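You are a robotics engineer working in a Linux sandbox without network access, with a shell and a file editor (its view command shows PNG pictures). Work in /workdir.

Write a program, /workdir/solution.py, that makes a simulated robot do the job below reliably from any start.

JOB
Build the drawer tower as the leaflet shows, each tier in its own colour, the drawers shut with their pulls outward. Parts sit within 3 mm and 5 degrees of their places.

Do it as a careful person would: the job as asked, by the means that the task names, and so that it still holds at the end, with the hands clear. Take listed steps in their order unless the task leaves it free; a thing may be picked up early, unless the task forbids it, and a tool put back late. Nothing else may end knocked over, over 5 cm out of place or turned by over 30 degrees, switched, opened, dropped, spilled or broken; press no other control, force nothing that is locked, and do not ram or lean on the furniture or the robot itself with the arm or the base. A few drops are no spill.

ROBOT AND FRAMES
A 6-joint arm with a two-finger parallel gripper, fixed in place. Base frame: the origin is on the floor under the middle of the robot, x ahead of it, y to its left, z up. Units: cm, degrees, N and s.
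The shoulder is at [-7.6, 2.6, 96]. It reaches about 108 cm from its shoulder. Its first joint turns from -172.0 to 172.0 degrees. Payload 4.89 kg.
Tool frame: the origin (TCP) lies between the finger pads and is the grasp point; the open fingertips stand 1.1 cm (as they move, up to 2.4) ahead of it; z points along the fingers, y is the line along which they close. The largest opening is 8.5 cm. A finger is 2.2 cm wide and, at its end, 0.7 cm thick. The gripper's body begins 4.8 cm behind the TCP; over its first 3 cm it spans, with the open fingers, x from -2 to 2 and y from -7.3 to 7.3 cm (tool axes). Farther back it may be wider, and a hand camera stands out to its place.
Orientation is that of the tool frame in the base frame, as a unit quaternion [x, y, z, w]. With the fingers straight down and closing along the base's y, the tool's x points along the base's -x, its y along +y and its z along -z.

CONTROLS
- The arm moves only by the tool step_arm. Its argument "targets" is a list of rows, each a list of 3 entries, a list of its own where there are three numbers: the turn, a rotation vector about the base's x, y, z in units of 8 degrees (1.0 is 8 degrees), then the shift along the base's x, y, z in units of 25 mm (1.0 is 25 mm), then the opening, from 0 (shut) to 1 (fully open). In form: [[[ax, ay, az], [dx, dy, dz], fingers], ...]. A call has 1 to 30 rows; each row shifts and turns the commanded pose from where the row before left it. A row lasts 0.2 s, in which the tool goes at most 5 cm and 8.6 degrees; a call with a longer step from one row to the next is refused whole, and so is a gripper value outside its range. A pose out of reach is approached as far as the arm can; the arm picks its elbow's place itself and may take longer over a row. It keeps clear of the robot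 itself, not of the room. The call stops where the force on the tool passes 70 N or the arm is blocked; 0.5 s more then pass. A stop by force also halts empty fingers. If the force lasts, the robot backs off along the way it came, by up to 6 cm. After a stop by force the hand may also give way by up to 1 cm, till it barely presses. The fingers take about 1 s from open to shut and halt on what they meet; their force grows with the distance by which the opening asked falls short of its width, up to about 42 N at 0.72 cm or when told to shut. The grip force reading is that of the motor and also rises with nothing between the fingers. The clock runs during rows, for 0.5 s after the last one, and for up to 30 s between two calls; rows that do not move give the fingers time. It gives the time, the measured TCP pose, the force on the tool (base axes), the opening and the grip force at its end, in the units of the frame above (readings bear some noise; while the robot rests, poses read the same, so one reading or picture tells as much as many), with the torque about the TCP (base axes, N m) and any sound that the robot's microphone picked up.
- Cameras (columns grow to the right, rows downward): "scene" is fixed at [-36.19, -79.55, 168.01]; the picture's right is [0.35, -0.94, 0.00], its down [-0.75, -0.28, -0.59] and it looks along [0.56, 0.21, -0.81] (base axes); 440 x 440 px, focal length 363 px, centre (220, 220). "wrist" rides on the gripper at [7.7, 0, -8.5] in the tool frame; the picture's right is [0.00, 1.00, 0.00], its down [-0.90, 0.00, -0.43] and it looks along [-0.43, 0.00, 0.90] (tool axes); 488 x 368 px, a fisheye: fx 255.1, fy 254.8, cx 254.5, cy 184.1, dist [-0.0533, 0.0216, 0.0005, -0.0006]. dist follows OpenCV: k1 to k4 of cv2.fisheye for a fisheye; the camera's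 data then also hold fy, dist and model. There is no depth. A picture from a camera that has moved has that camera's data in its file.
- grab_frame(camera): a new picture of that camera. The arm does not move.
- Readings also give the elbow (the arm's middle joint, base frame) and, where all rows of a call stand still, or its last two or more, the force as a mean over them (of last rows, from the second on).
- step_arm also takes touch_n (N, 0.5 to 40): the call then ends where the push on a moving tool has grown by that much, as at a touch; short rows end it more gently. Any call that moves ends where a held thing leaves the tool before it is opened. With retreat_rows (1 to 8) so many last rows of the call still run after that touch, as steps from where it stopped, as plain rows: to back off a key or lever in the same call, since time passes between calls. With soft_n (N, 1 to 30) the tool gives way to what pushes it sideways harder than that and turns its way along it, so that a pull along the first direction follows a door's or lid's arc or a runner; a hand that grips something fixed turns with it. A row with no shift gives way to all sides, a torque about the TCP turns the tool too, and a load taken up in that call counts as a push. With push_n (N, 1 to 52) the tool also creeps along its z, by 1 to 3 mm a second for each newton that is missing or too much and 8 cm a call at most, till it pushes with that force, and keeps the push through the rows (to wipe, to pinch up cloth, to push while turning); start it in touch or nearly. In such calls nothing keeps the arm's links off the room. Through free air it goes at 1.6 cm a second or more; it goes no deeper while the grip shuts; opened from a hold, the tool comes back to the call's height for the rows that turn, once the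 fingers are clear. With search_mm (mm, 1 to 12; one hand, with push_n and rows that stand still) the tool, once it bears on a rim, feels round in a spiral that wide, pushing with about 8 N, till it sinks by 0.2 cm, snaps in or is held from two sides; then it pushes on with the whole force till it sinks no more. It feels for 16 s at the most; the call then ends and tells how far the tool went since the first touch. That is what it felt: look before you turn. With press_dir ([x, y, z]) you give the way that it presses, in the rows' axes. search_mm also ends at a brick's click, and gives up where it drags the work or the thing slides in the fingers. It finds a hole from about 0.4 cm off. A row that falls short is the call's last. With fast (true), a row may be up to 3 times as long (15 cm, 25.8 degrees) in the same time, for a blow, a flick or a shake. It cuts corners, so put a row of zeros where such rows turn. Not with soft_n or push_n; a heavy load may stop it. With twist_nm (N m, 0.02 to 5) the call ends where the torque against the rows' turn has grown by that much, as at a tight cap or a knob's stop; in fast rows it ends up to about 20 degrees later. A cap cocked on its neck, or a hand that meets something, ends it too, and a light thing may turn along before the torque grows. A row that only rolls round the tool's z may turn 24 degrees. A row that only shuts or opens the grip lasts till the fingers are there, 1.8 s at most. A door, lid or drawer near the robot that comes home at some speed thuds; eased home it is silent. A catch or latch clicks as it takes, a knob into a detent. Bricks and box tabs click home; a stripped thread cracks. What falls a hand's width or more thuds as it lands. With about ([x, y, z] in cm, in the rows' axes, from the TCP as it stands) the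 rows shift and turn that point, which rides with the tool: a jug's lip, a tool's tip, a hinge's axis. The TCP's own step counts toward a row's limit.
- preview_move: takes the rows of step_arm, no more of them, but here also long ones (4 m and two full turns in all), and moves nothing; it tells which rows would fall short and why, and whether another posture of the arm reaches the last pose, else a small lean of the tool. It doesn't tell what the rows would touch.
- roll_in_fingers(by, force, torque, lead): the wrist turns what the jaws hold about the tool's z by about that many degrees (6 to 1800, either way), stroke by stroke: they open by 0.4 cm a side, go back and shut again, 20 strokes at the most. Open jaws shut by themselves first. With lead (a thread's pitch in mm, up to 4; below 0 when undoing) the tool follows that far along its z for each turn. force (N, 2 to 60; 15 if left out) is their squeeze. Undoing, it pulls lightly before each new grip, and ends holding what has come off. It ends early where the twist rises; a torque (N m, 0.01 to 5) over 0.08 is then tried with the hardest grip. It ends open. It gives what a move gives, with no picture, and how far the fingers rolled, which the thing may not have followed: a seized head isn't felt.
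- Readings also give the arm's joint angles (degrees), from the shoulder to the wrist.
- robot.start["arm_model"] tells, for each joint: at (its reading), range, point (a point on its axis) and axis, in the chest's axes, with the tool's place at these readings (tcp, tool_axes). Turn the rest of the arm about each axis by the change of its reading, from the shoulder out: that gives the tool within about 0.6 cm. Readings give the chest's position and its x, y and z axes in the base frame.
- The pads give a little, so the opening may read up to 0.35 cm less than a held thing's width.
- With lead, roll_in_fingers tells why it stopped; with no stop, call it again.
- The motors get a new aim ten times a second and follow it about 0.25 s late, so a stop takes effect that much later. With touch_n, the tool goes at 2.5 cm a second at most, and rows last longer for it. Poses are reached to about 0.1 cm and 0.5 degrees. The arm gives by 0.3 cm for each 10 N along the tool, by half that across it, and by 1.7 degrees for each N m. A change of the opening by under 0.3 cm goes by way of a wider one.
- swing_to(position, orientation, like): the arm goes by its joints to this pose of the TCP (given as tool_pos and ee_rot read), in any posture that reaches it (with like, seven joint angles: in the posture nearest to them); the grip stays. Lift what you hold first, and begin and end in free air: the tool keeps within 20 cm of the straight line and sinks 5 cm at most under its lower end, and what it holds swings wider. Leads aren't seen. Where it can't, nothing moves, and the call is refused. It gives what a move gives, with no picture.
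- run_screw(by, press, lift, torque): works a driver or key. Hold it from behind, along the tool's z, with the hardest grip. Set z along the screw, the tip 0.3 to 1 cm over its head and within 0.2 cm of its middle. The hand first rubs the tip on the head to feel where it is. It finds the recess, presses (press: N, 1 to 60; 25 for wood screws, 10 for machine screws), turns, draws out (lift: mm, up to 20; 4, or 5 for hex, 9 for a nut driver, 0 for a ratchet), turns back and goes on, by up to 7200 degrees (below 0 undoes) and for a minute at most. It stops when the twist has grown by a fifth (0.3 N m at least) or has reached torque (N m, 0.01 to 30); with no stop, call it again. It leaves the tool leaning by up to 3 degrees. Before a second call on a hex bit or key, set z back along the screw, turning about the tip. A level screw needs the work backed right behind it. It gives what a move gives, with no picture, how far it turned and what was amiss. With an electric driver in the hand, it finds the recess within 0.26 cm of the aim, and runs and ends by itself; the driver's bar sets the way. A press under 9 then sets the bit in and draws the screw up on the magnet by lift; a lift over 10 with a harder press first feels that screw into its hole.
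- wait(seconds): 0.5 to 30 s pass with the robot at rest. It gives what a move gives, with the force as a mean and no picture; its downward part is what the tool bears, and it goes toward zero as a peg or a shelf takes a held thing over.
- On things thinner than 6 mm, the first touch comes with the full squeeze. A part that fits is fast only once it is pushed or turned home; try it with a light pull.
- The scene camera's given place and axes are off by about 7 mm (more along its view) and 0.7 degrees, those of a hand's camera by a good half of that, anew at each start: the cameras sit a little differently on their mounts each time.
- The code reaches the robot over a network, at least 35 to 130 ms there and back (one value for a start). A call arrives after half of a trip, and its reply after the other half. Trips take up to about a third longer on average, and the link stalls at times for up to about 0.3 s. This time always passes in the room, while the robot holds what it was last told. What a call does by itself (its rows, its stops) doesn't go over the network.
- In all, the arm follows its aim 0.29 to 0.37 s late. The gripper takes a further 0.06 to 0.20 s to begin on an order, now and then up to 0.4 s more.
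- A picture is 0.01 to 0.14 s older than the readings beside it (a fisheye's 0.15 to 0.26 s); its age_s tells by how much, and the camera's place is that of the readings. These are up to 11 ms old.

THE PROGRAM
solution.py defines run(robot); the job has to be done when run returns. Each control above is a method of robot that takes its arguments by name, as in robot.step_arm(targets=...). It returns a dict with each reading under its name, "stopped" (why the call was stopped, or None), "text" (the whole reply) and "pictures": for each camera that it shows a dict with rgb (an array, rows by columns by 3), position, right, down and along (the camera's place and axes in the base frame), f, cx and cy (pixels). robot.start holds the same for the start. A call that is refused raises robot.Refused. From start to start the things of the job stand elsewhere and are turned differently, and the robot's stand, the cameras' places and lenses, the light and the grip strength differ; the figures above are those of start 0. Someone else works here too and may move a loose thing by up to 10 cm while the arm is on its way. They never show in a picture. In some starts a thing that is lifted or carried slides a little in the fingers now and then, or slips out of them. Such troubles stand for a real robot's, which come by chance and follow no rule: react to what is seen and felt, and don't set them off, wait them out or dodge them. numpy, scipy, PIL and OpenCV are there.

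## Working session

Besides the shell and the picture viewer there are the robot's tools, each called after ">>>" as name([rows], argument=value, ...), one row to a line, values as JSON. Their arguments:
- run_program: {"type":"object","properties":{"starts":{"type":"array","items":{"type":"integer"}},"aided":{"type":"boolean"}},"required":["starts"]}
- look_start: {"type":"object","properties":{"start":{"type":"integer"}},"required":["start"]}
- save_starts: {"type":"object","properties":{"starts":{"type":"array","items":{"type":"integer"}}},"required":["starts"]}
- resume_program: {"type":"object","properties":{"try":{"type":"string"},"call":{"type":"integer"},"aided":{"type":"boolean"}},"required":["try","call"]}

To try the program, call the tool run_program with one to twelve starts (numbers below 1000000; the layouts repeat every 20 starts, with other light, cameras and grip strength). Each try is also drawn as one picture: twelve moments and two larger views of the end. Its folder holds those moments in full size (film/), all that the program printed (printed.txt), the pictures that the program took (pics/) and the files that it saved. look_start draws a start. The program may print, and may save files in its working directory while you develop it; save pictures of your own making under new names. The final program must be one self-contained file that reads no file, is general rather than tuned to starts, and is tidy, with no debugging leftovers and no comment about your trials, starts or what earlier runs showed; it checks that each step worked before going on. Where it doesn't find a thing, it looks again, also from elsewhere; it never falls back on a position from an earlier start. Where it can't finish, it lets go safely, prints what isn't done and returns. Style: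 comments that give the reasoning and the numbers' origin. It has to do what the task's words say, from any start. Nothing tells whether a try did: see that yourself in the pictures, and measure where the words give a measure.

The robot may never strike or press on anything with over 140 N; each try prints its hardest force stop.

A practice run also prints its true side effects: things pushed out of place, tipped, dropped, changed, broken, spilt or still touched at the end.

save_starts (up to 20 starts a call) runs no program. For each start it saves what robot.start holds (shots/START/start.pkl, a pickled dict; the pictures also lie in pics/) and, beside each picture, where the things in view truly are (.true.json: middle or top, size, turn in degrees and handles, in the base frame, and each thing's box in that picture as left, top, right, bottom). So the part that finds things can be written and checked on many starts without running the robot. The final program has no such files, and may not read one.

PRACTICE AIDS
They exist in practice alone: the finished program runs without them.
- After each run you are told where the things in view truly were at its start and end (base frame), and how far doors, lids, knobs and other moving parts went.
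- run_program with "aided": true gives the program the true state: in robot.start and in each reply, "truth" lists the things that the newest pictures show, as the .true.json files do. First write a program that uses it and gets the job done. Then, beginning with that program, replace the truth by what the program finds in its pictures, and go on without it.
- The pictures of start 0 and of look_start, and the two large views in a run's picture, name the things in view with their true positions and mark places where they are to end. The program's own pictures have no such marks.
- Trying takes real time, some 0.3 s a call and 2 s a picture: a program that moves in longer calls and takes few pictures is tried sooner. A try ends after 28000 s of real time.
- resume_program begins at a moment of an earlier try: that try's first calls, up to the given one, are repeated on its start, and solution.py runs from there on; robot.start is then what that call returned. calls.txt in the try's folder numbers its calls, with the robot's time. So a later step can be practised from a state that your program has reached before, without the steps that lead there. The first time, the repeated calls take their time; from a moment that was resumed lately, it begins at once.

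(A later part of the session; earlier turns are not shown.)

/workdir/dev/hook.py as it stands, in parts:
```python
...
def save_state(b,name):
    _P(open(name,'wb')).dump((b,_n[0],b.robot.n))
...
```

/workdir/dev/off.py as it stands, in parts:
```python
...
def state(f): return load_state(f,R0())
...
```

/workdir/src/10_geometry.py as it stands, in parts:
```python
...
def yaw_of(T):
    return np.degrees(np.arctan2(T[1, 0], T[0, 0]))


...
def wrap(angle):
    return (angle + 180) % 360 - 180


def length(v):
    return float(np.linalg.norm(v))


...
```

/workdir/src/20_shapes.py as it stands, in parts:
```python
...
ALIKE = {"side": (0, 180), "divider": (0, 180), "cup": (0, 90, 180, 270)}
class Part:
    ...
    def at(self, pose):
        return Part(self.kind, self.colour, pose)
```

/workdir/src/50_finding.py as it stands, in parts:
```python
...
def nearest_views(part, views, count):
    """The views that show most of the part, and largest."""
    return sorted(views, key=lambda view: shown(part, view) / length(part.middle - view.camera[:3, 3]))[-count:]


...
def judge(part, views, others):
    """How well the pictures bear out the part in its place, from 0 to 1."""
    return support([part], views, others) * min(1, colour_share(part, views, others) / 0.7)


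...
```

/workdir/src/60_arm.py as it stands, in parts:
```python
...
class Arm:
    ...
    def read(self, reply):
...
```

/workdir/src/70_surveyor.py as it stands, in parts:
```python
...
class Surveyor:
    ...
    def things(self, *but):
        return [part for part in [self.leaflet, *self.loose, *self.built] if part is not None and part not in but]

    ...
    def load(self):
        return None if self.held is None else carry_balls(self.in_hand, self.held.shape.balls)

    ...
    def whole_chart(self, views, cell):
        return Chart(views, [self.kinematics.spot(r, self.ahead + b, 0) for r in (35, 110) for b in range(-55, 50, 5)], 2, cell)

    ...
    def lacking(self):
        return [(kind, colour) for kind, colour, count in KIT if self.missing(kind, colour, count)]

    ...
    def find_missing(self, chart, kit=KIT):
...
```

```bash
cd /workdir && cat src/65_grips.py src/70_surveyor.py src/75_planner.py
```

```text
# ---------------------------------------------------------------------------
# Where the parts belong, and where they can be held.
# ---------------------------------------------------------------------------

def floor_of(tier):
    """Height above the table of the surface on which tier 0, 1, 2 or the top's load (3) stands."""
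    return FEET + tier * TIER + PLATE


DRAWER_Y = -0.15    # shut, as the leaflet's view from above shows it: 1 mm short of the back wall
SMALL_X = 3.1       # midway between the deck's middle rib and a side

WIDE_PLACE = shift(0, DRAWER_Y, floor_of(0))

# The leaflet's steps 1 to 11: kind, colour and place in the tower's frame.
STEPS = [
    ("base", "pink", shift(z=FEET)),
    *[("side", "pink", shift(x, 0, floor_of(0))) for x in (-SIDE_X, SIDE_X)],
    ("wide drawer", "pink", WIDE_PLACE),
    *[("divider", "yellow", shift(x, DRAWER_Y, floor_of(0) + 0.28)) for x in (-GROOVE_X, GROOVE_X)],
    ("deck", "white", shift(z=FEET + TIER)),
    *[("side", "white", shift(x, 0, floor_of(1))) for x in (-SIDE_X, SIDE_X)],
    ("deck", "blue", shift(z=FEET + 2 * TIER)),
    *[("side", "blue", shift(x, 0, floor_of(2))) for x in (-SIDE_X, SIDE_X)],
    ("top", "blue", shift(z=FEET + 3 * TIER)),
    *[("small drawer", colour, shift(x, DRAWER_Y, floor_of(tier)))
      for tier, colour in ((1, "white"), (2, "blue")) for x in (-SMALL_X, SMALL_X)],
    ("cup", "pink", shift(3.265, 2.09, floor_of(3))),
]

# For each kind: the lowest point that the fingertips may reach (x, y, z), the axis along which the
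# fingers close, the width between them, and a cost for being off balance.
BACK_WALL = [(x, 4.815, 1.9, "y", 0.37, abs(x) / 2) for x in (0, -3, 3)]
HOLDS = {
    "base": BACK_WALL,
    "deck": BACK_WALL,
    "top": [(0.86, 1.25, 0.9, "x", 0.34, 0), (0.86, -1.85, 0.9, "x", 0.34, 0.3), (2.9, -0.29, 0.9, "y", 0.34, 0.8),
            (-1.3, 4.455, 0.9, "y", 0.31, 2), (-1.3, -4.455, 0.9, "y", 0.31, 2)],
    "side": [(0, y, 1.8, "x", 0.87, abs(y) / 2) for y in (0, -2.5, 2.5)],
    "divider": [(0, y, 2.25, "x", 0.3, abs(y)) for y in (0, -2, 2)],
    "wide drawer": [(0, -4.54, 2.87, "y", 0.25, 0), (-3.9, -4.54, 2.0, "y", 0.25, 2), (3.9, -4.54, 2.0, "y", 0.25, 2),
                    (0, 4.54, 2.0, "y", 0.25, 0), (-5.84, 0, 2.0, "x", 0.25, 1), (5.84, 0, 2.0, "x", 0.25, 1)],
    "small drawer": [(0, y, 1.3, "x", 5.8, abs(y) / 6) for y in (0, -3.2, 3.2)]
                    + [(0, 4.54, 2.0, "y", 0.25, 2), (0, -4.54, 2.87, "y", 0.25, 2.5),
                       (-2.755, 0, 2.0, "x", 0.25, 1.5), (2.755, 0, 2.0, "x", 0.25, 1.5)],
    "cup": [(0, 0, 3.2, axis, 4.2, 0) for axis in "xy"],
}

PEEP = 5.0      # gap through which the camera sees a part between the fingers
LET_GO = 1.0    # how much wider than a part the fingers open to leave it
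# How far a part must rise to be out of its rack, and how far it sinks into its place in the tower.
LIFT = {"side": 6.5, "divider": 4.5, "base": 3, "deck": 3, "top": 3, "wide drawer": 3, "small drawer": 3, "cup": 3}
LEAD_IN = {"side": 0.7, "divider": 3.87, "deck": 0.7, "top": 0.7, "wide drawer": 4.6, "cup": 1.6}


class Grip:
    """The tool's pose in a part's frame, with the fingers' gap when holding and when passing it.

    The hand leans only about the line along which the fingers close. Where that does not reach a far side,
    the fingers come askew by `tip` and so tip the side, as far as its tabs' play in the rack allows.
    """

    def __init__(self, hold, heading, lean, tip):
        x, y, z, _, self.width, cost = hold
        self.cost = cost + abs(lean) / 10 + abs(tip) / 2
        self.open = min(WIDEST, self.width + 1.6 + abs(tip) / 8)
        corner = 1.1 * abs(np.sin(np.radians(lean)))       # a leaning fingertip's corner dips
        # The tips move ahead as they close, so the shut fingers decide.
        self.tool = shift(x, y, z + corner) @ pointing(heading, lean) @ shift(z=-tip_ahead(self.width))
        self.taking = turn(y=tip) @ self.tool


@functools.cache
def grips_for(kind):
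    """All grips, best first."""
    tips = range(-12, 13, 4) if kind == "side" else [0]
    return sorted((Grip(hold, (90 if hold[3] == "x" else 0) + side, lean, tip)
                   for hold in HOLDS[kind] for side in (0, 180) for lean in range(-50, 51, 10) for tip in tips),
                  key=lambda grip: grip.cost)


# ---------------------------------------------------------------------------
# Getting about and keeping track of the parts.
# ---------------------------------------------------------------------------

class Surveyor:
    def __init__(self, robot):
        self.robot, self.arm = robot, Arm(robot)
        self.kinematics, self.paths = self.arm.kinematics, Paths(self.arm.kinematics)
        self.leaflet, self.loose, self.built = None, [], []
        self.held = self.in_hand = self.grip = None
        self.slid = False       # the held part has moved in the fingers
        self.vacated = []       # where parts stood before
        self.survey, self.surveyed, self.sweeps = [], [], 0

    def things(self, *but):
        return [part for part in [self.leaflet, *self.loose, *self.built] if part is not None and part not in but]

    @property
    def tower(self):
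        return self.built[0].pose @ shift(z=-FEET)

    @property
    def ahead(self):
        """The bearing of the leaflet; the kit is laid out to both sides of it."""
        return self.kinematics.polar(self.leaflet.middle)[1]

    def load(self):
        return None if self.held is None else carry_balls(self.in_hand, self.held.shape.balls)

    def way_to(self, goal):
        return self.paths.legs(self.arm.pose, self.arm.joints, goal, self.arm.gap, self.things(), self.load())

    def go(self, goal, legs=None):
        arm = self.arm
        legs = legs or self.way_to(goal)
        if legs is None:
            raise Trouble("there is no clear way for the arm")
        if length(between(arm.aim, arm.pose)[:3]) > 0.6:
            arm.aim = arm.pose
        # Down among the parts, one may stand where it is not known, so the last stretch is felt for.
        guarded = len(legs) > 1 and self.paths.lowest(goal, arm.gap, self.load()) < self.paths.CRUISE
        arm.along(legs[:-1] if guarded else legs, rest=0 if guarded else 2)
        if guarded and not arm.line(goal, 0.5, rest=1, touch_n=8):
            raise Trouble("the hand met something on its way")

    def look(self):
        if self.held is not None:
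            self.held.pose = self.arm.pose @ self.in_hand
        return self.arm.look()

    def look_at(self, spot, distance, turns, lean=0):
        """A picture of the spot, from the first of these headings (from straight out) that can be had."""
        bearing = self.kinematics.polar(spot)[1]
        for more, heading in itertools.product((0, 15, -15, 30, -30, 45), turns):
            # The picture is clear of the fingers round a ray that is 11 degrees off the tool's z.
            camera = shift(*spot) @ pointing(bearing + heading, lean + more) @ turn(y=-11) @ shift(z=-distance)
            goal = camera @ turn(y=11) @ shift(-7.7, 0, 8.5)
            if self.paths.room(goal, self.arm.gap if self.held else WIDEST, self.things(), self.load()) > 1.5:
                legs = self.way_to(goal)
                if legs:
                    self.go(goal, legs)
                    if not self.held and self.arm.opening < WIDEST:
                        self.arm.set_fingers(WIDEST)
                    return [self.look()]
        return []

    def face_tower(self, height, aside=0):
        """A picture of the tower's front at this height."""
        spot = carry(self.tower, [0, -3, height])
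        heading = wrap(yaw_of(self.tower) + 90 - self.kinematics.polar(spot)[1]) + aside
        views = self.look_at(spot, 31 if self.held else 26, [heading, 0.5 * heading, 0], 30)
        if not views:
            raise Trouble("the tower's front cannot be looked at")
        return views

    # --- Finding ---

    def sweep(self):
        """Pictures along two arcs round the hub, each time from other places."""
        views, stagger = [], (0, 7, -5)[self.sweeps % 3]
        self.sweeps += 1
        for radius, height, lean, bearings in ((52, 103, 0, (30, 8, -14, -36)), (74, 97, 12, (-36, -14, 8, 30))):
            for bearing in np.add(bearings, self.ahead + stagger):
                # The first joint may not get that far, and the tower may stand in the way.
                for up, less in itertools.product((0, 6), (0, 4, 8, 12)):
                    goal = shift(*self.kinematics.spot(radius, bearing + less, height + up)) @ pointing(bearing, lean)
                    legs = self.way_to(goal) if self.paths.room(goal, WIDEST, self.things(), self.load()) > 2 else None
                    if legs:
                        self.go(goal, legs)
                        views.append(self.look())
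                        break
        return views

    def whole_chart(self, views, cell):
        return Chart(views, [self.kinematics.spot(r, self.ahead + b, 0) for r in (35, 110) for b in range(-55, 50, 5)], 2, cell)

    def missing(self, kind, colour, count):
        return count - sum((part.kind, part.colour) == (kind, colour) for part in [*self.things(), self.held] if part)

    def lacking(self):
        return [(kind, colour) for kind, colour, count in KIT if self.missing(kind, colour, count)]

    def rack_slots(self, kind):
        """The slots in which such parts stand or stood, and the next ones."""
        known = [part.pose for part in self.loose + self.vacated if part.kind == kind and in_rack(part)]
        slots = []
        for step, pose in itertools.product((0, 1, -1, 2, -2), known):
            slot = pose @ shift(step * RACKED[kind])
            if all(length((slot - other)[:3, 3]) > 1.5 for other in slots):
                slots.append(slot)
        return slots

    def find_missing(self, chart, kit=KIT):
        for kind, colour, count in kit:
            while self.missing(kind, colour, count):
                # Racked parts hide each other and look like a tray's rim, so the first one found gives the rack.
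                poses = (kind in RACKED and self.rack_slots(kind)) or likely_places(kind, colour, chart)
                found = confirm(kind, colour, 1 if kind in RACKED else self.missing(kind, colour, count),
                                poses, chart.views, self.things())
                self.loose += found
                if not found or kind not in RACKED:
                    break

    def calibrate_camera(self, views):
        """Seeing the same parts from all sides shows how the camera really sits on the hand."""
        calibrate(self.loose, views, (6, 5, 4, 3, 2), 2)
        target = min(self.loose, key=lambda part: abs(self.kinematics.polar(part.middle)[0] - 60))
        close = [view for distance, heading, lean in ((22, 0, 15), (27, -110, 0), (20, -60, -10), (20, 60, -10), (27, 110, 0))
                 for view in self.look_at(target.middle, distance, [heading, 0.7 * heading], lean)]
        calibrate(self.loose, views + close, (5, 4, 3, 2), 2)
        # The camera's height shows least well. But most of these parts lie on a tray, which ties it down.
        rise = TABLE + TRAY - np.median([underside(part) for part in self.loose if part.kind != "base"])
        self.arm.mount[:3, 3] += rise * views[0].given[2, :3]
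        for part in self.loose:
            part.pose = levelled(part.at(shift(z=rise) @ part.pose))
        calibrate(self.loose, views + close, (5, 4, 3, 2, 2), 1e-3)
        self.arm.agree_with_camera(views + close)
        log("mount", untwist(self.arm.mount), rise, self.arm.offset)
        return close

    def review(self, views):
        """Forget the loose parts that these fresh views should show but do not; returns them."""
        gone = []
        for part in self.loose:
            showing = [view for view in views if shown(part, view, self.things(part)) > 0.6
                       and length(part.middle - view.camera[:3, 3]) < 40]
            if showing and not self.refit(part, nearest_views(part, showing, 2)):
                gone.append(part)
        self.loose = [part for part in self.loose if part not in gone]
        self.vacated += gone
        return gone

    def look_around(self, spot):
        """Take stock anew near this spot; a part may have been moved by up to 10 cm."""
        spot = np.r_[spot[:2], TABLE + 2]
        views = [view for turns in ([-50, -25], [0], [50, 25]) for view in self.look_at(spot, 31, turns)]
        self.review(views)
        self.find_missing(Chart(views, spot, 22, 0.3))
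        log("around", spot, len(views), "lacking", self.lacking())
        return views

    def search(self):
        """Look for the missing parts: along the racks from near by, then over the whole table."""
        for kind in RACKED:
            slots = self.rack_slots(kind)
            if slots and any(lacked == kind for lacked, _ in self.lacking()):
                self.look_around(max((slot[:3, 3] for slot in slots[:6]), key=self.kinematics.polar))
        if self.lacking():
            views = self.sweep()
            self.review(views)
            self.find_missing(self.whole_chart(views, 0.35))
        log("search: lacking", self.lacking())

    def find_leaflet(self):
        """If the arm hides the leaflet from the scene camera, it turns aside."""
        hub, begin = shift(*self.kinematics.hub), self.arm.pose
        for angle in (0, 30, -15):
            if angle:
                self.arm.line(hub @ turn(z=angle) @ inverse(hub) @ begin, rest=2)
            self.leaflet = find_leaflet([self.arm.overview()], self.kinematics.hub)
            if self.leaflet:
                return
        raise Trouble("the leaflet was not found")

    def take_stock(self):
        if self.leaflet is None:
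            self.find_leaflet()
        self.arm.unfold(self.ahead)
        views, self.loose = self.sweep(), []
        self.find_missing(self.whole_chart(views, 0.5), KIT[:5])
        if len(self.loose) < 3:
            raise Trouble("too few of the large parts were found to check the camera by")
        close = self.calibrate_camera(views)
        for part in self.review(close):
            close += self.look_around(part.middle)
        self.survey = views + close
        self.find_missing(self.whole_chart(self.survey, 0.35))
        self.search()
        self.surveyed = [part.at(part.pose) for part in self.things()]

    # --- Measuring ---

    def refit(self, part, views):
        """Measure a resting part anew. False if it is no longer there."""
        trial, others = part.at(part.pose), self.things(part)
        fit([trial], views, others, resting_frame(trial), (0.5, 0.5, 0.02, 1e-3, 1e-3, 3), (0.6, 0.6, 0, 0, 0, 3))
        trial.facing = part.facing
        face_about(trial, views, others)
        score = judge(trial, views, others)
        log("  refit", views[-1].id, part, round(score, 2), round(trial.facing, 1), between(part.pose, trial.pose))
        if score > BORNE_OUT:
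            part.pose, part.facing = trial.pose, trial.facing
        return score > BORNE_OUT

    def measure_held(self):
        """Take a picture and see how the part lies in the fingers; returns the picture."""
        view, before = self.look(), self.held.pose
        if track_held(self.held, view, self.things(), self.arm.pose @ shift(z=tip_ahead(self.grip.width) - 1)) < 0.35:
            raise Trouble(f"the {self.held} is not seen in the fingers")
        self.slid |= abs(between(before, self.held.pose)[2]) > 0.12
        self.in_hand = inverse(self.arm.pose) @ self.held.pose
        return view

    def measure_built(self, parts, riders, views):
        """Fit built parts as one; the riders are moved along with them."""
        trials = [part.at(part.pose) for part in parts]
        others = self.things(*parts) + ([self.held] if self.held else [])
        if track(trials, views, others) < 0.5:
            raise Trouble(f"the {parts[0]} is not seen where it was built")
        motion = trials[0].pose @ inverse(parts[0].pose)
        for part in {*parts, *riders}:
            part.pose = motion @ part.pose

    def measure_tower(self, place, views):
        """Only the plates and sides of the place's own tier count: each joint has a little play."""
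        floor = self.tower[2, 3] + FEET + (place[2, 3] - 0.5) // TIER * TIER
        self.measure_built([part for part in self.built if part.kind in ("base", "deck", "top", "side")
                            and -0.3 < part.pose[2, 3] - floor < TIER + 0.3], self.built, views)

    def datum(self, kind, place, views=None):
        """The tower's frame as the parts show it on which this one is seated."""
        if views:
            self.measure_tower(place, views)
        if kind != "divider":
            return self.tower
        inside = [part for part in self.built if part.kind in ("wide drawer", "divider")]
        if views:
            self.measure_built(inside, [], views)
        return inside[0].pose @ inverse(WIDE_PLACE)


# ---------------------------------------------------------------------------
# Choosing grips and places.
# ---------------------------------------------------------------------------

class Planner(Surveyor):
    def free_line(self, pose, way, gap, things, margin=0.15):
        """Is there room for the hand at the pose and on the straight way from it?"""
        return all(self.paths.room(shift(*way * share) @ pose, gap, things, enough=margin) >= margin
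                   for share in np.linspace(0, 1, int(length(way) / 1.2) + 2))

    def hover_over(self, part, grip):
        """The pose from which the part is looked at last: the fingertips are 3.5 cm above it."""
        grasp = part.pose @ grip.taking
        top = carry(part.pose, part.shape.corners)[:, 2].max()
        return shift(z=top + 3.5 - carry(grasp, [0, 0, tip_ahead(grip.width)])[2]) @ grasp

    def can_take(self, part, grip, things):
        grasp = part.pose @ grip.taking
        if self.kinematics.joints(grasp) is None:
            return False
        hover = self.hover_over(part, grip)
        return (self.paths.room(hover, max(grip.open, PEEP), things) > 1.0
                and self.free_line(grasp, hover[:3, 3] - grasp[:3, 3], grip.open, things, margin=0.3)
                and self.paths.room(grasp, grip.open, [part]) > 0.1)

    def can_lower(self, part, grip, goal, things):
        return self.free_line(goal @ grip.tool, np.array([0, 0, 7.0]), grip.width + LET_GO, things)

    def left_out(self, grip, goal, things):
        """How far a drawer must still stand out when the hand lets go; None if it would tip out then."""
        for out in (2.8, 3.3, 3.8):
            if self.free_line(goal @ shift(y=-out) @ grip.tool, -8 * goal[:3, 1], grip.width + LET_GO, things, 0.3):
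                return out
        return None

    def can_build(self, part, grip, goal, things):
        if part.kind == "small drawer":     # held across its front end, with the camera looking at the tower
            return (grip.width > 5 and grip.tool[1, 0] < 0 and grip.tool[1, 3] < -2
                    and self.left_out(grip, goal, things) is not None)
        return self.can_lower(part, grip, goal, things)

    def way_round(self, part, grip, goal, can_put, things):
        """The goal, or one alike, at which the part can be put with this grip; None if there is none."""
        ways = [way for way in (goal @ turn(z=yaw) for yaw in ALIKE.get(part.kind, [0]))
                if self.kinematics.joints(way @ grip.tool) is not None and can_put(part, grip, way, things)]
        # The wrist nearest to its middle has the camera on the robot's side.
        return min(ways, key=lambda way: abs(self.kinematics.joints(way @ grip.tool)[5]), default=None)

    def plan(self, parts, goal, can_put, but=()):
        """The best of the parts, a grip that serves both to take it and to put it at the goal, and that goal."""
        options = [(grip.cost + self.kinematics.polar(part.middle)[0] / 100, part, grip)
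                   for part in parts for grip in grips_for(part.kind)]
        for _, part, grip in sorted(options, key=lambda option: option[0]):
            if self.kinematics.joints(part.pose @ grip.taking) is not None:
                things = self.things(part, *but)
                way = self.way_round(part, grip, goal, can_put, things)
                if way is not None and self.can_take(part, grip, things):
                    return part, grip, way
        return None

    def open_places(self, part, cost_of, widest=180):
        """Poses in which the part would stand on a bare surface, clear of everything, cheapest first.

        They face the robot to within `widest` degrees. About 63 cm off the hub, the arm has most choice.
        """
        others = self.things(part)
        depth = bare_spots(self.survey, self.kinematics.spot(65, self.ahead, 0), 50, self.surveyed, [*self.vacated, part])
        radius, bearing, askew = (axis.ravel() for axis in np.meshgrid(
            np.arange(48, 86, 1.5), self.ahead + np.arange(-42, 42, 1.2), np.arange(-widest, widest + 1, 15)))
        low, high = part.shape.low, part.shape.high
        outline = (np.linspace(low[0], high[0], 8)[:, None] + 1j * np.linspace(low[1], high[1], 6)).ravel()
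        middles = complex(*self.kinematics.hub[:2]) + radius * np.exp(1j * np.radians(bearing))
        yaws = bearing - 90 + askew
        points = middles[:, None] + outline * np.exp(1j * np.radians(yaws))[:, None]
        margin = depth(np.dstack([points.real, points.imag])).min(1)
        costs = (cost_of(np.c_[middles.real, middles.imag]) + np.abs(radius - 63) / 4 + np.abs(askew) / 12
                 - 1.5 * np.minimum(margin, 3))
        left = margin > 0.4
        while left.any():
            best = np.where(left, costs, np.inf).argmin()
            pose = shift(middles[best].real, middles[best].imag, TABLE) @ turn(z=yaws[best])
            balls = carry_balls(pose, part.shape.balls)
            left[best] = False
            if clearance(balls, others) > 1.5 and clearance(balls, [self.leaflet], 10) >= 10:
                log("place", left.sum(), round(costs[best], 1), radius[best], round(bearing[best]), askew[best], round(margin[best], 1))
                yield shift(z=TABLE - underside(part.at(pose))) @ pose
                left &= (np.abs(middles - middles[best]) > 2.5) | (np.abs(askew - askew[best]) > 15)

    def apart(self, spots):
        """A cost for places that lie near the tower, where parts are hard to take."""
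        return -np.minimum(25, np.linalg.norm(spots - self.tower[:2, 3], axis=1)) / 2 if self.built else 0
```

```bash
cd /workdir && cat src/80_builder.py src/90_run.py dev/hook.py res.sh dev/off.py dev/lib.py dev/ov.py
```

```text
# ---------------------------------------------------------------------------
# Handling the parts.
# ---------------------------------------------------------------------------

class Builder(Planner):
    def pick(self, part, grip):
        arm = self.arm
        arm.set_fingers(max(grip.open, PEEP))
        self.go(self.hover_over(part, grip))
        expected = part.pose
        if not self.refit(part, [self.look()]) or abs(between(expected, part.pose)[5]) > 10:
            raise Trouble(f"the {part} does not stand as it was last seen")
        arm.set_fingers(grip.open)
        above = shift(z=-2.5) @ self.hover_over(part, grip)
        arm.line(above, rest=1)
        arm.settle(above, within=0.1)
        way = between(arm.pose, part.pose @ grip.taking)[2]
        if not arm.line(shift(z=way) @ arm.aim, stride=0.5, rest=1, touch_n=5):
            arm.line(shift(z=5) @ arm.aim)
            raise Trouble(f"the fingers met something on their way down to the {part}")
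        # The fingers centre the part and square it to themselves; in their own plane it stays as it was.
        off = untwist(inverse(arm.pose) @ part.pose @ grip.taking)
        self.in_hand = twist(off * (1, 0, 1, 0, 1, 0)) @ inverse(grip.tool)
        arm.set_fingers(0)
        arm.follow([], 2)
        log("  gripped", arm.gap, arm.reply["finger_force"], arm.force, off)
        if abs(arm.gap - grip.width) > min(0.4, grip.width / 2):
            arm.set_fingers(grip.open)
            raise Trouble(f"the fingers did not close on the {part}")
        self.loose.remove(part)
        self.vacated.append(part.at(part.pose))
        self.held, self.grip, self.slid, arm.holding = part, grip, False, grip.width
        arm.line(shift(z=LIFT[part.kind]) @ arm.aim, stride=1.0, rest=2)
        log("  lifted", arm.gap, arm.force, arm.reply["time"])
        self.measure_held()

    def release(self):
        arm, part = self.arm, self.held
        part.pose = arm.pose @ self.in_hand
        self.held = None
        arm.set_fingers(self.grip.width + LET_GO)
        arm.follow([], 1)
        return part

    def rise_from(self, part):
        """Straight up out of the part, to where it can be seen between the fingers."""
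        arm = self.arm
        arm.line(shift(z=between(arm.pose, self.hover_over(part, self.grip))[2] + 1) @ arm.aim, stride=1.0)
        arm.set_fingers(WIDEST if self.paths.room(arm.pose, WIDEST, self.things()) > 0.8 else arm.opening)
        arm.follow([], 1)
        return self.look()

    def lower(self, depth, force):
        """Down by up to this much. True if the push has grown by `force` before that."""
        return not self.arm.line(shift(z=-depth) @ self.arm.aim, stride=0.2 if depth < 2.5 else 0.35, touch_n=force)

    def set_down(self, goal):
        """Put the held part on the table or a tray, by feel."""
        self.go(shift(z=3) @ goal @ inverse(self.in_hand))
        self.measure_held()
        self.arm.line(shift(z=TRAY + 0.7) @ goal @ inverse(self.in_hand), stride=0.5, touch_n=4)
        self.lower(TRAY + 1.5, 2.5)
        part = self.release()
        part.pose = levelled(part.at(shift(*part.pose[:3, 3]) @ turn(z=yaw_of(part.pose))))
        self.loose.append(part)
        if not self.refit(part, [self.rise_from(part)]):
            raise Trouble(f"the {part} does not stand where it was put")

    # --- From above ---

    def sight(self, place):
        """Bring the held part near its place and measure both in one picture, so that the camera's errors cancel."""
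        kind = self.held.kind
        # A side would come within 1 mm of the back wall, so it keeps outboard while it is below its top.
        outboard = shift(0.6 * np.sign(place[0, 3]) if kind == "side" else 0)
        over = shift(z=LEAD_IN[kind] + 1.5) @ self.datum(kind, place) @ outboard @ place @ inverse(self.in_hand)
        # A plate would hide the tower, so it is held to the side that is away from the camera.
        hovers = [shift(*over[:2, 0] * -back, 1.5) @ over for back in (9, 6) if kind in ("deck", "top")]
        self.go(next((hover for hover in hovers if self.way_to(hover)), over))
        goal = self.datum(kind, place, [self.measure_held()]) @ place
        if hovers:
            self.arm.line(shift(z=LEAD_IN[kind] + 3) @ goal @ inverse(self.in_hand), stride=2.0, rest=2)
            self.measure_held()
        return goal

    def gauge(self, goal):
        """How far a side has slid is hard to see, so stand its tabs on the plate beside their slots and feel it."""
        arm, beside = self.arm, goal @ shift(0, 0.7, LEAD_IN["side"])
        arm.line(shift(z=0.8) @ beside @ inverse(self.in_hand), stride=0.5, rest=1, touch_n=4)
        if self.lower(1.8, 4):
            error = between(arm.pose @ self.in_hand, beside)[2]
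            self.in_hand = inverse(arm.pose) @ shift(z=error) @ arm.pose @ self.in_hand
            log("  gauged", round(error, 2))
        arm.line(shift(z=0.8) @ arm.aim, stride=0.5)
        self.slid = False

    def feel_in(self, goal):
        """Lower the held part to this pose. If it meets something on the way, raise it again and say False."""
        arm, kind = self.arm, self.held.kind
        # The wide drawer comes down 7 mm ahead of the back wall, and is slid back just above the floor.
        back = 0.7 * goal[:3, 1] * (kind == "wide drawer")
        ready = shift(*-back) @ shift(z=LEAD_IN[kind] + 0.3) @ goal @ inverse(self.in_hand)
        if arm.line(ready, stride=0.5, rest=1, touch_n=4):
            arm.settle(ready)
            if not back.any():
                self.lower(LEAD_IN[kind] + 1.1, 4)
            elif not self.lower(LEAD_IN[kind] - 0.3, 2):
                arm.line(shift(*back) @ arm.aim, stride=0.15, rest=1, touch_n=2)
                self.lower(1.2, 3)
        error = untwist(inverse(goal) @ arm.pose @ self.in_hand)
        log("  seat", error, arm.gap)
        if error[2] < min(0.8, LEAD_IN[kind] / 2):
            return True
        arm.line(shift(z=max(0, between(arm.pose, ready)[2]) + 0.7) @ arm.aim, stride=0.5, rest=2)
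        self.measure_held()
        return False

    def insert(self, approach):
        """Put the held part into the pose that `approach` brings it over, and let go. The tabs' chamfers
        catch an error of 1.5 mm, so where it does not go in, places that far around are tried."""
        for radius, angles in ((0.15, (0, 180, 90, 270)), (0.2, (45, 225, 135, 315)), (0.32, range(0, 360, 45))):
            goal = approach()
            for count, aside in enumerate([(0, 0), (0, 0), *[radius * turn(z=angle)[:2, 0] for angle in angles]]):
                if self.held.kind == "side" and (self.slid or count == 1):
                    self.gauge(goal)
                if self.feel_in(goal @ shift(*aside)):
                    part = self.release()
                    part.pose = goal
                    return part
        raise Trouble(f"the {self.held} does not go in")

    def seat(self, place):
        part = self.insert(lambda: self.sight(place))
        part.place = place
        self.built.append(part)
        self.check_built(part, [self.rise_from(part)])

    # --- From the front ---

    def slide_in(self, place):
        """Put the held drawer most of the way into its opening, let go, and push it shut."""
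        arm = self.arm
        out = self.left_out(self.grip, self.tower @ place, self.things()) or 3.8
        # Right before the tower the hand hides it, so it is measured from farther off.
        self.measure_tower(place, self.face_tower(place[2, 3] + 2))
        goal, way = self.tower @ place, self.tower[:3, 1]
        self.go(goal @ shift(0, -11, 0.22) @ inverse(self.in_hand))
        # 0.22 cm up is midway between floor and ceiling. If it catches, it has more likely sagged than risen.
        for aside, up in ((0, 0.22), (0, 0.22), (0, 0.4), (0.12, 0.28), (-0.12, 0.28), (0, 0.1)):
            self.measure_held()
            ready = goal @ shift(aside, -10.3, up) @ inverse(self.in_hand)
            arm.line(ready, stride=0.5, rest=1)
            arm.settle(ready, upright=0.06)
            inside = (arm.line(shift(*way * 1.9) @ arm.aim, stride=0.15, touch_n=2.5)
                      and arm.line(shift(*way * (8.4 - out)) @ arm.aim, stride=0.4, touch_n=2.5))
            error = untwist(inverse(goal) @ arm.pose @ self.in_hand)
            log("  slid", inside, error, arm.force)
            if error[1] > -4.1:     # its weight now rests on the deck
                break
            arm.line(shift(*way * -(11 + error[1])) @ arm.aim, stride=0.5, rest=2)
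        else:
            raise Trouble(f"the {self.held} catches on the tower")
        arm.line(shift(z=-0.15) @ arm.aim)
        part = self.release()
        part.pose, part.place = goal @ shift(y=error[1]), place
        self.built.append(part)
        arm.line(shift(*way * -4.5) @ arm.aim, stride=1.0)
        self.shut(part)
        self.check_built(part, self.face_tower(place[2, 3] + 2))

    def shut(self, drawer):
        """Push on the drawer's pull with the shut fingers until it is home."""
        arm, goal, way = self.arm, self.tower @ drawer.place, self.tower[:3, 1]
        out = -untwist(inverse(goal) @ drawer.pose)[1]
        # The front edge of the fingertips passes 0.4 cm under the pull, which ends 5.97 cm from the middle.
        home = goal @ shift(0, -5.97 + 0.1, 1.88) @ pointing(90, 20) @ shift(1.1, 0, -tip_ahead(0))
        before = shift(*way * -(out + 1.2)) @ home
        if length(between(arm.pose, before)[:3]) > 7:
            self.go(shift(*way * -3) @ before)
        arm.set_fingers(0)
        arm.line(before, stride=1.5, rest=1)
        arm.line(shift(*way * -0.6) @ home, stride=0.4, rest=1, touch_n=3)
        arm.line(shift(*way * (between(arm.pose, home)[:3] @ way)) @ arm.aim, stride=0.1, rest=1, touch_n=2)
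        short = between(arm.pose, home)[:3] @ way
        log("  pushed", (arm.stopped or "")[:30], round(short, 2), arm.force)
        drawer.pose = goal @ shift(y=-max(0, short))
        arm.line(shift(*way * -3) @ arm.aim, stride=1.0)

    # --- Checking ---

    def measure_error(self, part, views):
        """How far a built part is off its place (shift and turn), or None if it is not seen there."""
        goal, others = self.datum(part.kind, part.place, views) @ part.place, self.things(part)
        trial = part.at(part.pose)
        fit([trial], views, others, trial.pose, (0.3, 0.3, 0.1, 1, 1, 2), (0.3, 0.6, 0, 0, 0, 1.5))
        error, score = untwist(inverse(goal) @ trial.pose), support([trial], views, others)
        log("  check", views[0].id, part, round(score, 2), error)
        if score > 0.45 and "drawer" in part.kind:
            part.pose = goal @ twist(error * (1, 1, 0, 0, 0, 1))
        return error if score > 0.45 else None

    def check_built(self, part, views):
        """A part that two looks do not show in its place counts as loose again. Drawers may still stand out."""
        for second in (False, True):
            error = self.measure_error(part, self.face_tower(part.place[2, 3] + 2, 25) + views if second else views)
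            if error is not None and (np.abs(error) < (0.3, 5 if "drawer" in part.kind else 0.3, 0.3, 4, 4, 4)).all():
                return
        self.built.remove(part)
        if error is not None:
            part.pose = self.datum(part.kind, part.place) @ part.place @ twist(error)
            self.loose.append(part)
        raise Trouble(f"the {part} is not in its place")

    def inspect(self):
        """Work on the tower may have jarred a drawer, so see that all are shut."""
        for tier in range(3):
            drawers = [part for part in self.built if "drawer" in part.kind and abs(part.place[2, 3] - floor_of(tier)) < 1]
            for attempt in range(4):
                views = self.face_tower(floor_of(tier) + 2, (0, 25, -25, 0)[attempt])
                errors = [self.measure_error(part, views) for part in drawers]
                # Drawers are pushed to 1 mm, and within 3 mm they count as shut.
                ajar = [part for part, error in zip(drawers, errors) if error is None or error[1] < -0.17]
                if not ajar:
                    break
                for part in ajar:
                    self.shut(part)
            else:
                raise Trouble(f"the {ajar[0]} is not seen to be shut")

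    # --- The steps ---

    def site_base(self, base):
        """Stand the base where it faces the robot, near where it lay and far from the parts that come last."""
        late = np.array([part.middle[:2] for part in self.loose if part.kind in ("small drawer", "cup")]).reshape(-1, 2)

        def cost_of(spots):
            return (np.maximum(0, 22 - np.linalg.norm(spots[:, None] - late, axis=2)).sum(1) / 4
                    + np.maximum(0, np.linalg.norm(spots - base.middle[:2], axis=1) - 15) / 2)

        for site in itertools.islice(self.open_places(base, cost_of, 30), 30):
            plan = self.plan([base], site, self.can_lower)
            if plan:
                self.pick(*plan[:2])
                self.set_down(site)
                self.loose.remove(base)
                base.place = STEPS[0][2]
                self.built.append(base)
                return
        raise Trouble("there is no free place for the base")

    def restage(self, parts, goal):
        """No grip serves both ends, so first stand the part in the open, turned to suit."""
        for spot in itertools.islice(self.open_places(parts[0], self.apart), 60):
            if self.plan([parts[0].at(spot)], goal, self.can_build, but=parts[:1]):
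                plan = self.plan(parts, spot, self.can_lower)
                if plan:
                    self.pick(*plan[:2])
                    return self.set_down(plan[2])
        raise Trouble(f"the {parts[0]} cannot be reached")

    def add(self, kind, colour, place):
        parts = [part for part in self.loose if (part.kind, part.colour) == (kind, colour)]
        if not parts:
            raise Trouble(f"no {colour} {kind} was found")
        if kind == "base":
            return self.site_base(parts[0])
        goal = self.datum(kind, place) @ place
        plan = self.plan(parts, goal, self.can_build)
        if plan is None:
            return self.restage(parts, goal)
        part, grip, way = plan
        log("plan", part, round(grip.cost, 1), self.kinematics.joints(part.pose @ grip.taking), self.kinematics.joints(way @ grip.tool))
        self.pick(part, grip)
        (self.slide_in if kind == "small drawer" else self.seat)(place @ inverse(goal) @ way)

    # --- When something has gone wrong ---

    def put_aside(self):
        """Put the held part back into its rack, or down in the open, so that it can be taken anew."""
        part, things = self.held, self.things()
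        if part.kind not in RACKED:
            spots = itertools.islice(self.open_places(part, self.apart), 60)
        else:
            spots = [old.pose for old in self.vacated[::-1] if old.kind == part.kind and in_rack(old)
                     and not any(clash(old, thing, 0.3) for thing in things)]
        ways = (self.way_round(part, self.grip, spot, self.can_lower, things) for spot in spots)
        way = next((way for way in ways if way is not None), None)
        if way is None:
            raise Trouble(f"there is nowhere to put the {part}")
        if part.kind not in RACKED:
            return self.set_down(way)

        def approach():
            self.go(shift(z=LEAD_IN[part.kind] + 1.5) @ way @ inverse(self.in_hand))
            self.measure_held()
            return way
        self.loose.append(self.insert(approach))
        self.rise_from(part)

    def recover(self):
        """Empty the hand and find out anew how things stand."""
        arm, spot = self.arm, self.arm.pose[:3, 3]
        if not arm.holding:
            self.held = None
        if self.paths.room(arm.pose, arm.gap, self.things(), self.load(), arm.joints) < 1:
            arm.line(shift(z=4) @ arm.pose, stride=0.5, touch_n=8)
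        if self.held:
            self.put_aside()
        if len(self.built) == 1:    # someone may have moved the bare base
            base = self.built[0]
            if not self.refit(base, self.look_at(base.middle, 26, [0, 30, -30])):
                self.vacated.append(self.built.pop())
                self.look_around(base.middle)
        self.look_around(spot)
        self.search()

    def persist(self, action, mend):
        """Carry out the action; after trouble, mend things and try again."""
        for attempt in range(TRIES):
            try:
                if attempt:
                    mend()
                return action()
            except (Trouble, self.robot.Refused) as trouble:
                print(f"Trouble: {trouble}.")
                log("TROUBLE", trouble, "call", self.robot.n, self.arm.reply["time"])
                note(self, "t%02d%d.st" % (len(self.built), attempt))
        raise Trouble(f"{TRIES} tries in a row failed")

    def build(self):
        if not self.surveyed:
            self.persist(self.take_stock, lambda: None)
        for _ in range(3 * len(STEPS)):     # a part may have to be stood aside first
            if len(self.built) == len(STEPS):
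                note(self, "s18.st")
                return self.persist(self.inspect, lambda: None)
            log("STEP", len(self.built), STEPS[len(self.built)][:2], self.arm.reply["time"], "call", self.robot.n)
            note(self, "s%02d.st" % len(self.built))
            self.persist(lambda: self.add(*STEPS[len(self.built)]), self.recover)
        raise Trouble("the work does not get on")

    def withdraw(self):
        """Lay down what is still held, and take the hand away."""
        arm = self.arm
        if arm.holding:
            spot = next(self.open_places(self.held, self.apart), None)
            if spot is not None:
                self.go(shift(*(spot - arm.pose @ self.in_hand)[:2, 3]) @ arm.pose)
            self.lower(arm.pose[2, 3] - TABLE, 3)
            self.release()
            arm.line(shift(z=8) @ arm.aim, stride=1.0)
        self.held = None
        if self.leaflet:
            self.go(shift(*self.kinematics.spot(48, self.ahead, 108)) @ pointing(self.ahead))


TRIES = 7


def run(robot):
    builder = Builder(robot)
    try:
        builder.build()
        print("The tower is built and its drawers are shut.")
    except Trouble as trouble:
        undone = [f"{colour} {kind}" for kind, colour, _ in STEPS[len(builder.built):]]
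        print(f"Stopped: {trouble}. Not done: {', '.join(undone) or 'shutting the drawers'}.")
    try:
        builder.withdraw()
    except (Trouble, robot.Refused) as trouble:
        print(f"The hand could not be taken away: {trouble}.")


import pickle, os, time as _time
np.set_printoptions(precision=2,suppress=True,linewidth=170)
_look=Builder.look; _n=[0]
def _l(self):
    v=_look(self); _n[0]+=1
    pickle.dump((v.lens,v.tool,self.arm.gap,self.arm.mount.copy(),[(p.kind,p.colour,p.pose) for p in self.things()+([self.held] if self.held else [])]),open('v%03d.pk'%_n[0],'wb')); v.id=_n[0]
    return v
Builder.look=_l
class Counted:
    def __init__(s,r,n=0): s.r=r; s.n=n; s.start=r.start; s.Refused=r.Refused
    def __getattr__(s,k):
        f=getattr(s.r,k)
        def g(**a):
            s.n+=1; return f(**a)
        return g
class _P(pickle.Pickler):
    def persistent_id(s,o):
        if isinstance(o,Counted): return 'robot'
        if isinstance(o,Shape): return [k for k,v in SHAPES.items() if v is o][0]
        if isinstance(o,type) and o.__name__ in globals() and globals()[o.__name__] is o: return 'class '+o.__name__
        if isinstance(o,np.ndarray) and o.dtype==np.float32 and o.ndim==3: return 'image'
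def save_state(b,name):
    _P(open(name,'wb')).dump((b,_n[0],b.robot.n))
def load_state(name,robot):
    r=Counted(robot)
    class U(pickle.Unpickler):
        def persistent_load(s,k):
            return r if k=='robot' else None if k=='image' else globals()[k[6:]] if k.startswith('class ') else SHAPES[k]
    b,_n[0],r.n=U(open(name,'rb')).load()
    for v in b.survey: v.image=View(v.lens,v.mount).image
    b.__dict__.pop('views',None); b.__dict__.setdefault('sweeps',1); b.__dict__.setdefault('slid',False); b.__dict__.setdefault('grip',None)
    return b
def note(b,name): save_state(b,name)
RESUME=None
_run=run
def run(robot):
    global Builder
    if RESUME:
        b=load_state(RESUME,robot); real=Builder
        def once(r):
            global Builder
            Builder=real
            if os.path.basename(RESUME)[0]=='t':
                try: b.recover()
                except Trouble as t: print('recover:',t); log('TROUBLE in recover',t)
            return b
        Builder=once; _run(b.robot)
    else: _run(Counted(robot))
#!/bin/sh
# ./res.sh RUN_startN STATE(s05|t050) [dev file]: build for resuming; prints the call number
cd /workdir; d=runs/$1
sed "s#^RESUME=None#RESUME='/workdir/$d/$2.st'#" dev/hook.py > /tmp/r.py; ./build.sh /tmp/r.py $3
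python - <<X
exec(open('/workdir/dev/off.py').read()); print('$d call',state('$d/$2.st').robot.n)
X
# offline access to saved states
exec(open('/workdir/dev/lib.py').read())
exec(open('/workdir/dev/hook.py').read().replace('Builder.look=_l',''))
def log(*a): print(*a)
class R0:
    start=None; Refused=Exception
def state(f): return load_state(f,R0())
def topmap(b,cell=.25,z=TABLE):
    k=b.kinematics; mid=k.polar(b.leaflet.middle)[1]
    ch=Chart(b.survey,k.spot(70,mid,0),55,cell)
    size=ch.xy.shape[:2]; pts=np.c_[ch.xy.reshape(-1,2),np.full(np.prod(size),z)]
    tot=np.zeros(size+(3,)); W=np.zeros(size)
    for v,free in zip(ch.views,ch.free):
        uv,ins=v.project(pts); uv=uv.reshape(*size,2).astype(np.float32); seen=ins.reshape(size)*cv2.remap(free,uv,None,cv2.INTER_NEAREST)
        r=pts-v.camera[:3,3]; w=seen*(30*r[:,2]/(r**2).sum(1)).reshape(size)**8
        tot+=w[...,None]*v.colours(uv); W+=w
    im=(tot/(W[...,None]+1e-12)*255).clip(0,255).astype(np.uint8)[...,::-1].copy()
    def px(p): return tuple(np.round((np.asarray(p)[:2]-ch.xy[0,0])/cell).astype(int)[::-1].tolist())
    return im,px,ch
def outline(im,px,p,col):
    c=carry(p.pose,p.shape.corners); cv2.polylines(im,[cv2.convexHull(np.array([px(q) for q in c]))],True,col,1)
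import os; os.environ['OMP_NUM_THREADS']='1'; os.environ['OPENBLAS_NUM_THREADS']='1'
import pickle,glob,json,time,sys
for _f in sorted(glob.glob('/workdir/src/*.py')): exec(compile(open(_f).read(),_f,'exec'))
np.set_printoptions(precision=2,suppress=True,linewidth=170)
def tp(r):
    T=shift(*r['tool_pos']); T[:3,:3]=Rotation.from_quat(r['ee_rot']).as_matrix(); return T
def loadv(f,mount=None):
    d=pickle.load(open(f,'rb'))
    if isinstance(d,dict): v=View(d['pictures']['wrist'],np.eye(4) if mount is None else mount,tp(d))
    else: v=View(d[0],d[3] if mount is None else mount,d[1],d[2])
    v.id=f[-6:-3]; v.name=f.split('/')[-1].split('.')[0]; return v
def ray(v,u,w):
    c=v.lens; K=np.array([[c['f'],0,c['cx']],[0,c['fy'],c['cy']],[0,0,1]])
    x=cv2.fisheye.undistortPoints(np.array([[[u,w]]],float),K,np.array(c['dist']))[0,0]; r=v.camera[:3,:3]@[x[0],x[1],1]; return v.camera[:3,3],r/length(r)
def tri(rs):
    A=sum(np.eye(3)-np.outer(r,r) for o,r in rs); b=sum((np.eye(3)-np.outer(r,r))@o for o,r in rs); return np.linalg.solve(A,b)
def overlay(v,parts,sc=2,others=(),hand=False):
    im=cv2.resize(v.lens['rgb'][...,::-1],None,fx=sc,fy=sc,interpolation=cv2.INTER_CUBIC)
    for p in parts:
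        e=Edges(v,[p],[q for q in [*parts,*others] if q is not p])
        if e.count:
            way,w=e.residuals(2)
            for u,ww in zip(e.uv,w/e.weight.clip(.01)): cv2.circle(im,tuple(np.round(((u+.5)*sc-.5)*16).astype(int)),12,(0,255,0) if ww>.5 else (0,200,255),-1,cv2.LINE_AA,4)
    if hand:
        for lo,hi in v.hand-[[[-.12],[.12]]]:
            uv,ok=v.project(carry(v.tool,np.array(list(itertools.product(*zip(lo,hi))))))
            cv2.polylines(im,[cv2.convexHull((uv*sc).astype(np.int32))],True,(0,0,255),1)
    cv2.putText(im,getattr(v,'name',''),(3,14),0,.5,(0,255,255),1)
    return im
def grid(ims,cols,out='/workdir/v/a.png'):
    ims=list(ims)
    while len(ims)%cols: ims.append(np.zeros_like(ims[0]))
    cv2.imwrite(out,np.vstack([np.hstack(ims[i:i+cols]) for i in range(0,len(ims),cols)]))
# python dev/ov.py RUN ids... [-s scale] [-c cols] [-n no overlay]
exec(open('/workdir/dev/lib.py').read())
a=sys.argv[1:]; r=a.pop(0).split(':'); d=glob.glob('/workdir/runs/%s_start%s'%(r[0],r[1] if r[1:] else '*'))[0]; sc=2; cols=2; plain=False; crop=None; ids=[]
while a:
    k=a.pop(0)
    if k=='-s': sc=float(a.pop(0))
    elif k=='-c': cols=int(a.pop(0))
    elif k=='-n': plain=True
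    elif k=='-k': crop=[int(x) for x in a.pop(0).split(',')]
    else: ids.append(int(k))
ims=[]
for i in ids:
    f='%s/v%03d.pk'%(d,i); v=loadv(f); ps=[Part(*p) for p in pickle.load(open(f,'rb'))[4] if p[0]!='leaflet']
    im=overlay(v,[] if plain else ps,sc)
    if crop: im=im[int(crop[1]*sc):int(crop[3]*sc),int(crop[0]*sc):int(crop[2]*sc)]
    ims.append(im)
grid(ims,cols)
```

```bash
cd /workdir && ls st runs | head -70; cat dev/t13.py; cat dev/t16.py | head -50; python - <<'X'
exec(open('/workdir/dev/off.py').read())
b=state('st/3.st'); print(b.__dict__.keys()); print(b.arm.__dict__.keys()); print(b.arm.reply.keys()); print(b.loose[0].__dict__.keys())
X
```

```text
runs:
002_start1
003_start1
004_start19
005_start19
006_start0
006_start4
006_start9
007_start4
007_start9
008_start4
009_start0
009_start1
009_start2
009_start3
009_start4
009_start5
009_start6
009_start7
009_start8
009_start9
010_start10
010_start13
010_start17
011_start11
012_start11
013_start12
014_start12
015_start12
016_start12
017_start12
018_start12
019_start12
020_start12
021_start12
022_start12
023_start12
023_start14
023_start15
024_start12
024_start14
024_start15
024_start16
025_start0
025_start1
025_start16
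025_start2
025_start3
025_start4
026_start1
026_start10
026_start11
026_start5
026_start6
026_start7
026_start8
026_start9
027_start13
027_start14
027_start15
027_start16
027_start17
027_start18
027_start19

st:
0.st
1.st
10.st
11.st
# offline replay of take_stock on saved surveys
exec(open('/workdir/dev/lib.py').read())
def log(*a): pass
def truth(st):
    out={}
    for f in glob.glob('/workdir/shots/%d/pics/*.true.json'%(st%20)):
        for t in json.load(open(f))['things']: out[tuple(t['centre'])]=t
    return list(out.values())
class R: pass
for run in sys.argv[1:]:
    t0=time.time(); st=int(run.split('start')[1]); r=R(); r.start=pickle.load(open('shots/%d/start.pkl'%(st%20),'rb'))
    b=Builder(r); fs=sorted(glob.glob('runs/%s/v*.pk'%run))[:13]
    V=[loadv(f,b.arm.mount) for f in fs]; b.views=V[:8]
    b.leaflet=find_leaflet([View(r.start['pictures']['scene'],np.eye(4))],b.kinematics.hub)
    b.find_missing(b.whole_chart(V[:8],.5),KIT[:5]); first=[p.kind for p in b.loose]
    if len(V)>8:
        it=iter(V[8:]); b.look_at=lambda *a:[v for v in [next(it,None)] if v]
        b.calibrate_camera(V[:8]); b.find_missing(b.whole_chart(V,.35),KIT)
        err=[]
        for t in truth(st):
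            p=min(b.loose,key=lambda p:length(p.middle-t['centre'])); d=p.middle-t['centre']; y=wrap(yaw_of(p.pose)-t['yaw'])
            if p.kind in ALIKE: y=wrap(2*y)/2
            if length(d)>.2 or abs(y)>1.5: err.append((t['name'],d.round(2),round(y)))
        sc=sorted((round(judge(p,nearest_views(p,V,4),b.things(p)),2),str(p)) for p in b.loose)
        print(run,len(first),'missing',[k for k in KIT if b.missing(*k)],err,[(float(a),c) for a,c in sc[:3]],untwist(b.arm.mount),round(time.time()-t0))
    else: print(run,first)
exec(open('/workdir/dev/lib.py').read())
class R: pass
for st in range(20):
    r=R(); r.start=pickle.load(open('shots/%d/start.pkl'%st,'rb')); b=Builder(r)
    b.leaflet=find_leaflet([View(r.start['pictures']['scene'],np.eye(4))],b.kinematics.hub)
    k=b.kinematics; m=k.polar(b.leaflet.middle)
    g=shift(*k.spot(52,m[1]+30,103))@pointing(m[1]+30)
    print(st,np.round(m),b.arm.joints,b.arm.pose[:3,3],round(b.paths.room(b.arm.pose,8.5,b.things(),None,b.arm.joints),1),b.way_to(g) is not None, round(max((lambda l:np.where(np.hypot(*(l[:,:2]-k.hub[:2]).T)+6>69,l[:,2]+6,0))(k.link_balls(b.arm.joints))),1))
dict_keys(['robot', 'arm', 'kinematics', 'paths', 'leaflet', 'loose', 'built', 'held', 'in_hand', 'vacated', 'survey', 'surveyed', 'sweeps', 'slid', 'grip'])
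dict_keys(['robot', 'kinematics', 'mount', 'opening', 'offset', 'holding', 'reply', 'gap', 'stopped', 'pose', 'joints', 'force', 'aim'])
dict_keys(['stopped', 'text', 'time', 'tool_pos', 'ee_rot', 'force', 'mean force', 'torque', 'finger_gap', 'finger_force', 'joint angles', 'elbow', "joints allow a turn about the tool's z of", 'chest position', 'chest axes', 'pictures'])
dict_keys(['kind', 'colour', 'shape', 'pose', 'facing'])
```

```bash
cd /workdir && cat > dev/refind.py <<'X'
# re-run the finding on the saved surveys, compare with the truth, save as st2/N.st
exec(open('/workdir/dev/off.py').read())
def log(*a): pass
def truth(st):
    out={}
    for f in glob.glob('/workdir/shots/%d/pics/*.true.json'%(st%20)):
        for t in json.load(open(f))['things']: out[tuple(t['centre'])]=t
    return list(out.values())
for n in map(int,sys.argv[1:]):
    t0=time.time(); b=state('st/%d.st'%n); old=b.loose; b.loose=[]; b.vacated=[]; b.leaflet.place=None
    b.find_missing(b.whole_chart(b.survey,.35)); err=[]
    for t in truth(n):
        p=min(b.loose,key=lambda p:length(p.middle-t['centre'])); d=p.middle-t['centre']; y=wrap(yaw_of(p.pose)-t['yaw'])
        if p.kind in ALIKE: y=wrap(2*y)/2
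        if length(d)>.2 or abs(y)>1.5: err.append((t['name'],d.round(2),round(y)))
    sc=sorted((round(judge(p,nearest_views(p,b.survey,4),b.things(p)),2),str(p)) for p in b.loose)
    b.surveyed=[p.at(p.pose) for p in b.things()]
    print(n,len(b.survey),'lacking',b.lacking(),err,[(float(a),c) for a,c in sc[:3]],round(time.time()-t0),flush=True)
    save_state(b,'st2/%d.st'%n)
X
mkdir -p st2; (python dev/refind.py 0 1 2 3 4 5 6 7 8 9 > /tmp/a.txt 2>&1 &  python dev/refind.py 10 11 12 13 14 15 16 17 18 19 > /tmp/b.txt 2>&1; wait); cat /tmp/a.txt /tmp/b.txt
```

```text
0 13 lacking [] [] [(0.7, 'white side'), (0.82, 'white small drawer'), (0.86, 'blue side')] 38
1 13 lacking [] [] [(0.72, 'white side'), (0.75, 'white small drawer'), (0.78, 'pink side')] 39
2 13 lacking [] [('side panel', array([ 0.01, -0.2 , -0.02]), 0)] [(0.77, 'white side'), (0.78, 'white small drawer'), (0.84, 'blue top')] 41
3 13 lacking [] [] [(0.82, 'pink side'), (0.83, 'pink side'), (0.86, 'blue side')] 32
4 13 lacking [] [] [(0.72, 'blue small drawer'), (0.8, 'blue small drawer'), (0.8, 'white small drawer')] 39
5 16 lacking [] [('tower base', array([-0.1 , -0.01,  0.52]), 0), ('side panel', array([-0.01, -0.23,  0.  ]), 1), ('side panel', array([ 0.05, -0.23,  0.01]), 1), ('wide drawer', array([ 0.02, -0.28, -0.01]), 0), ('side panel', array([-0.09, -0.34,  0.01]), 0), ('side panel', array([-0.09, -0.24,  0.02]), 1), ('small drawer', array([ 0.05, -0.3 , -0.01]), -1), ('small drawer', array([0.02, 0.14, 0.49]), 1), ('deck', array([ 0.27,  0.03, -0.06]), 0), ('small drawer', array([-0.24, -0.18, -0.01]), 0), ('small drawer', array([-0.22, -0.21,  0.  ]), -1)] [(0.66, 'pink base'), (0.68, 'pink side'), (0.72, 'pink side')] 43
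6 13 lacking [] [] [(0.76, 'pink side'), (0.78, 'blue side'), (0.81, 'pink cup')] 35
7 13 lacking [] [] [(0.76, 'pink cup'), (0.83, 'pink side'), (0.84, 'blue side')] 21
8 13 lacking [] [] [(0.84, 'pink cup'), (0.87, 'blue small drawer'), (0.87, 'pink base')] 21
9 13 lacking [] [('small drawer', array([-0.  , -0.24, -0.01]), -1)] [(0.82, 'blue side'), (0.85, 'pink wide drawer'), (0.88, 'blue side')] 23
10 13 lacking [] [] [(0.84, 'pink side'), (0.85, 'white side'), (0.86, 'pink side')] 37
11 13 lacking [] [] [(0.84, 'pink cup'), (0.86, 'pink side'), (0.88, 'white deck')] 38
12 13 lacking [] [] [(0.72, 'white side'), (0.8, 'blue side'), (0.83, 'white side')] 38
13 13 lacking [] [] [(0.79, 'blue side'), (0.84, 'pink side'), (0.86, 'pink cup')] 32
14 13 lacking [] [] [(0.74, 'pink cup'), (0.74, 'white small drawer'), (0.77, 'white side')] 39
15 13 lacking [] [] [(0.79, 'pink side'), (0.84, 'blue side'), (0.86, 'pink wide drawer')] 38
16 13 lacking [] [] [(0.73, 'white side'), (0.81, 'blue side'), (0.85, 'pink side')] 40
17 13 lacking [] [] [(0.82, 'pink side'), (0.83, 'blue side'), (0.84, 'pink side')] 21
18 16 lacking [] [] [(0.78, 'blue side'), (0.82, 'white small drawer'), (0.82, 'white small drawer')] 23
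19 13 lacking [] [] [(0.85, 'blue side'), (0.85, 'blue small drawer'), (0.86, 'pink side')] 22
```

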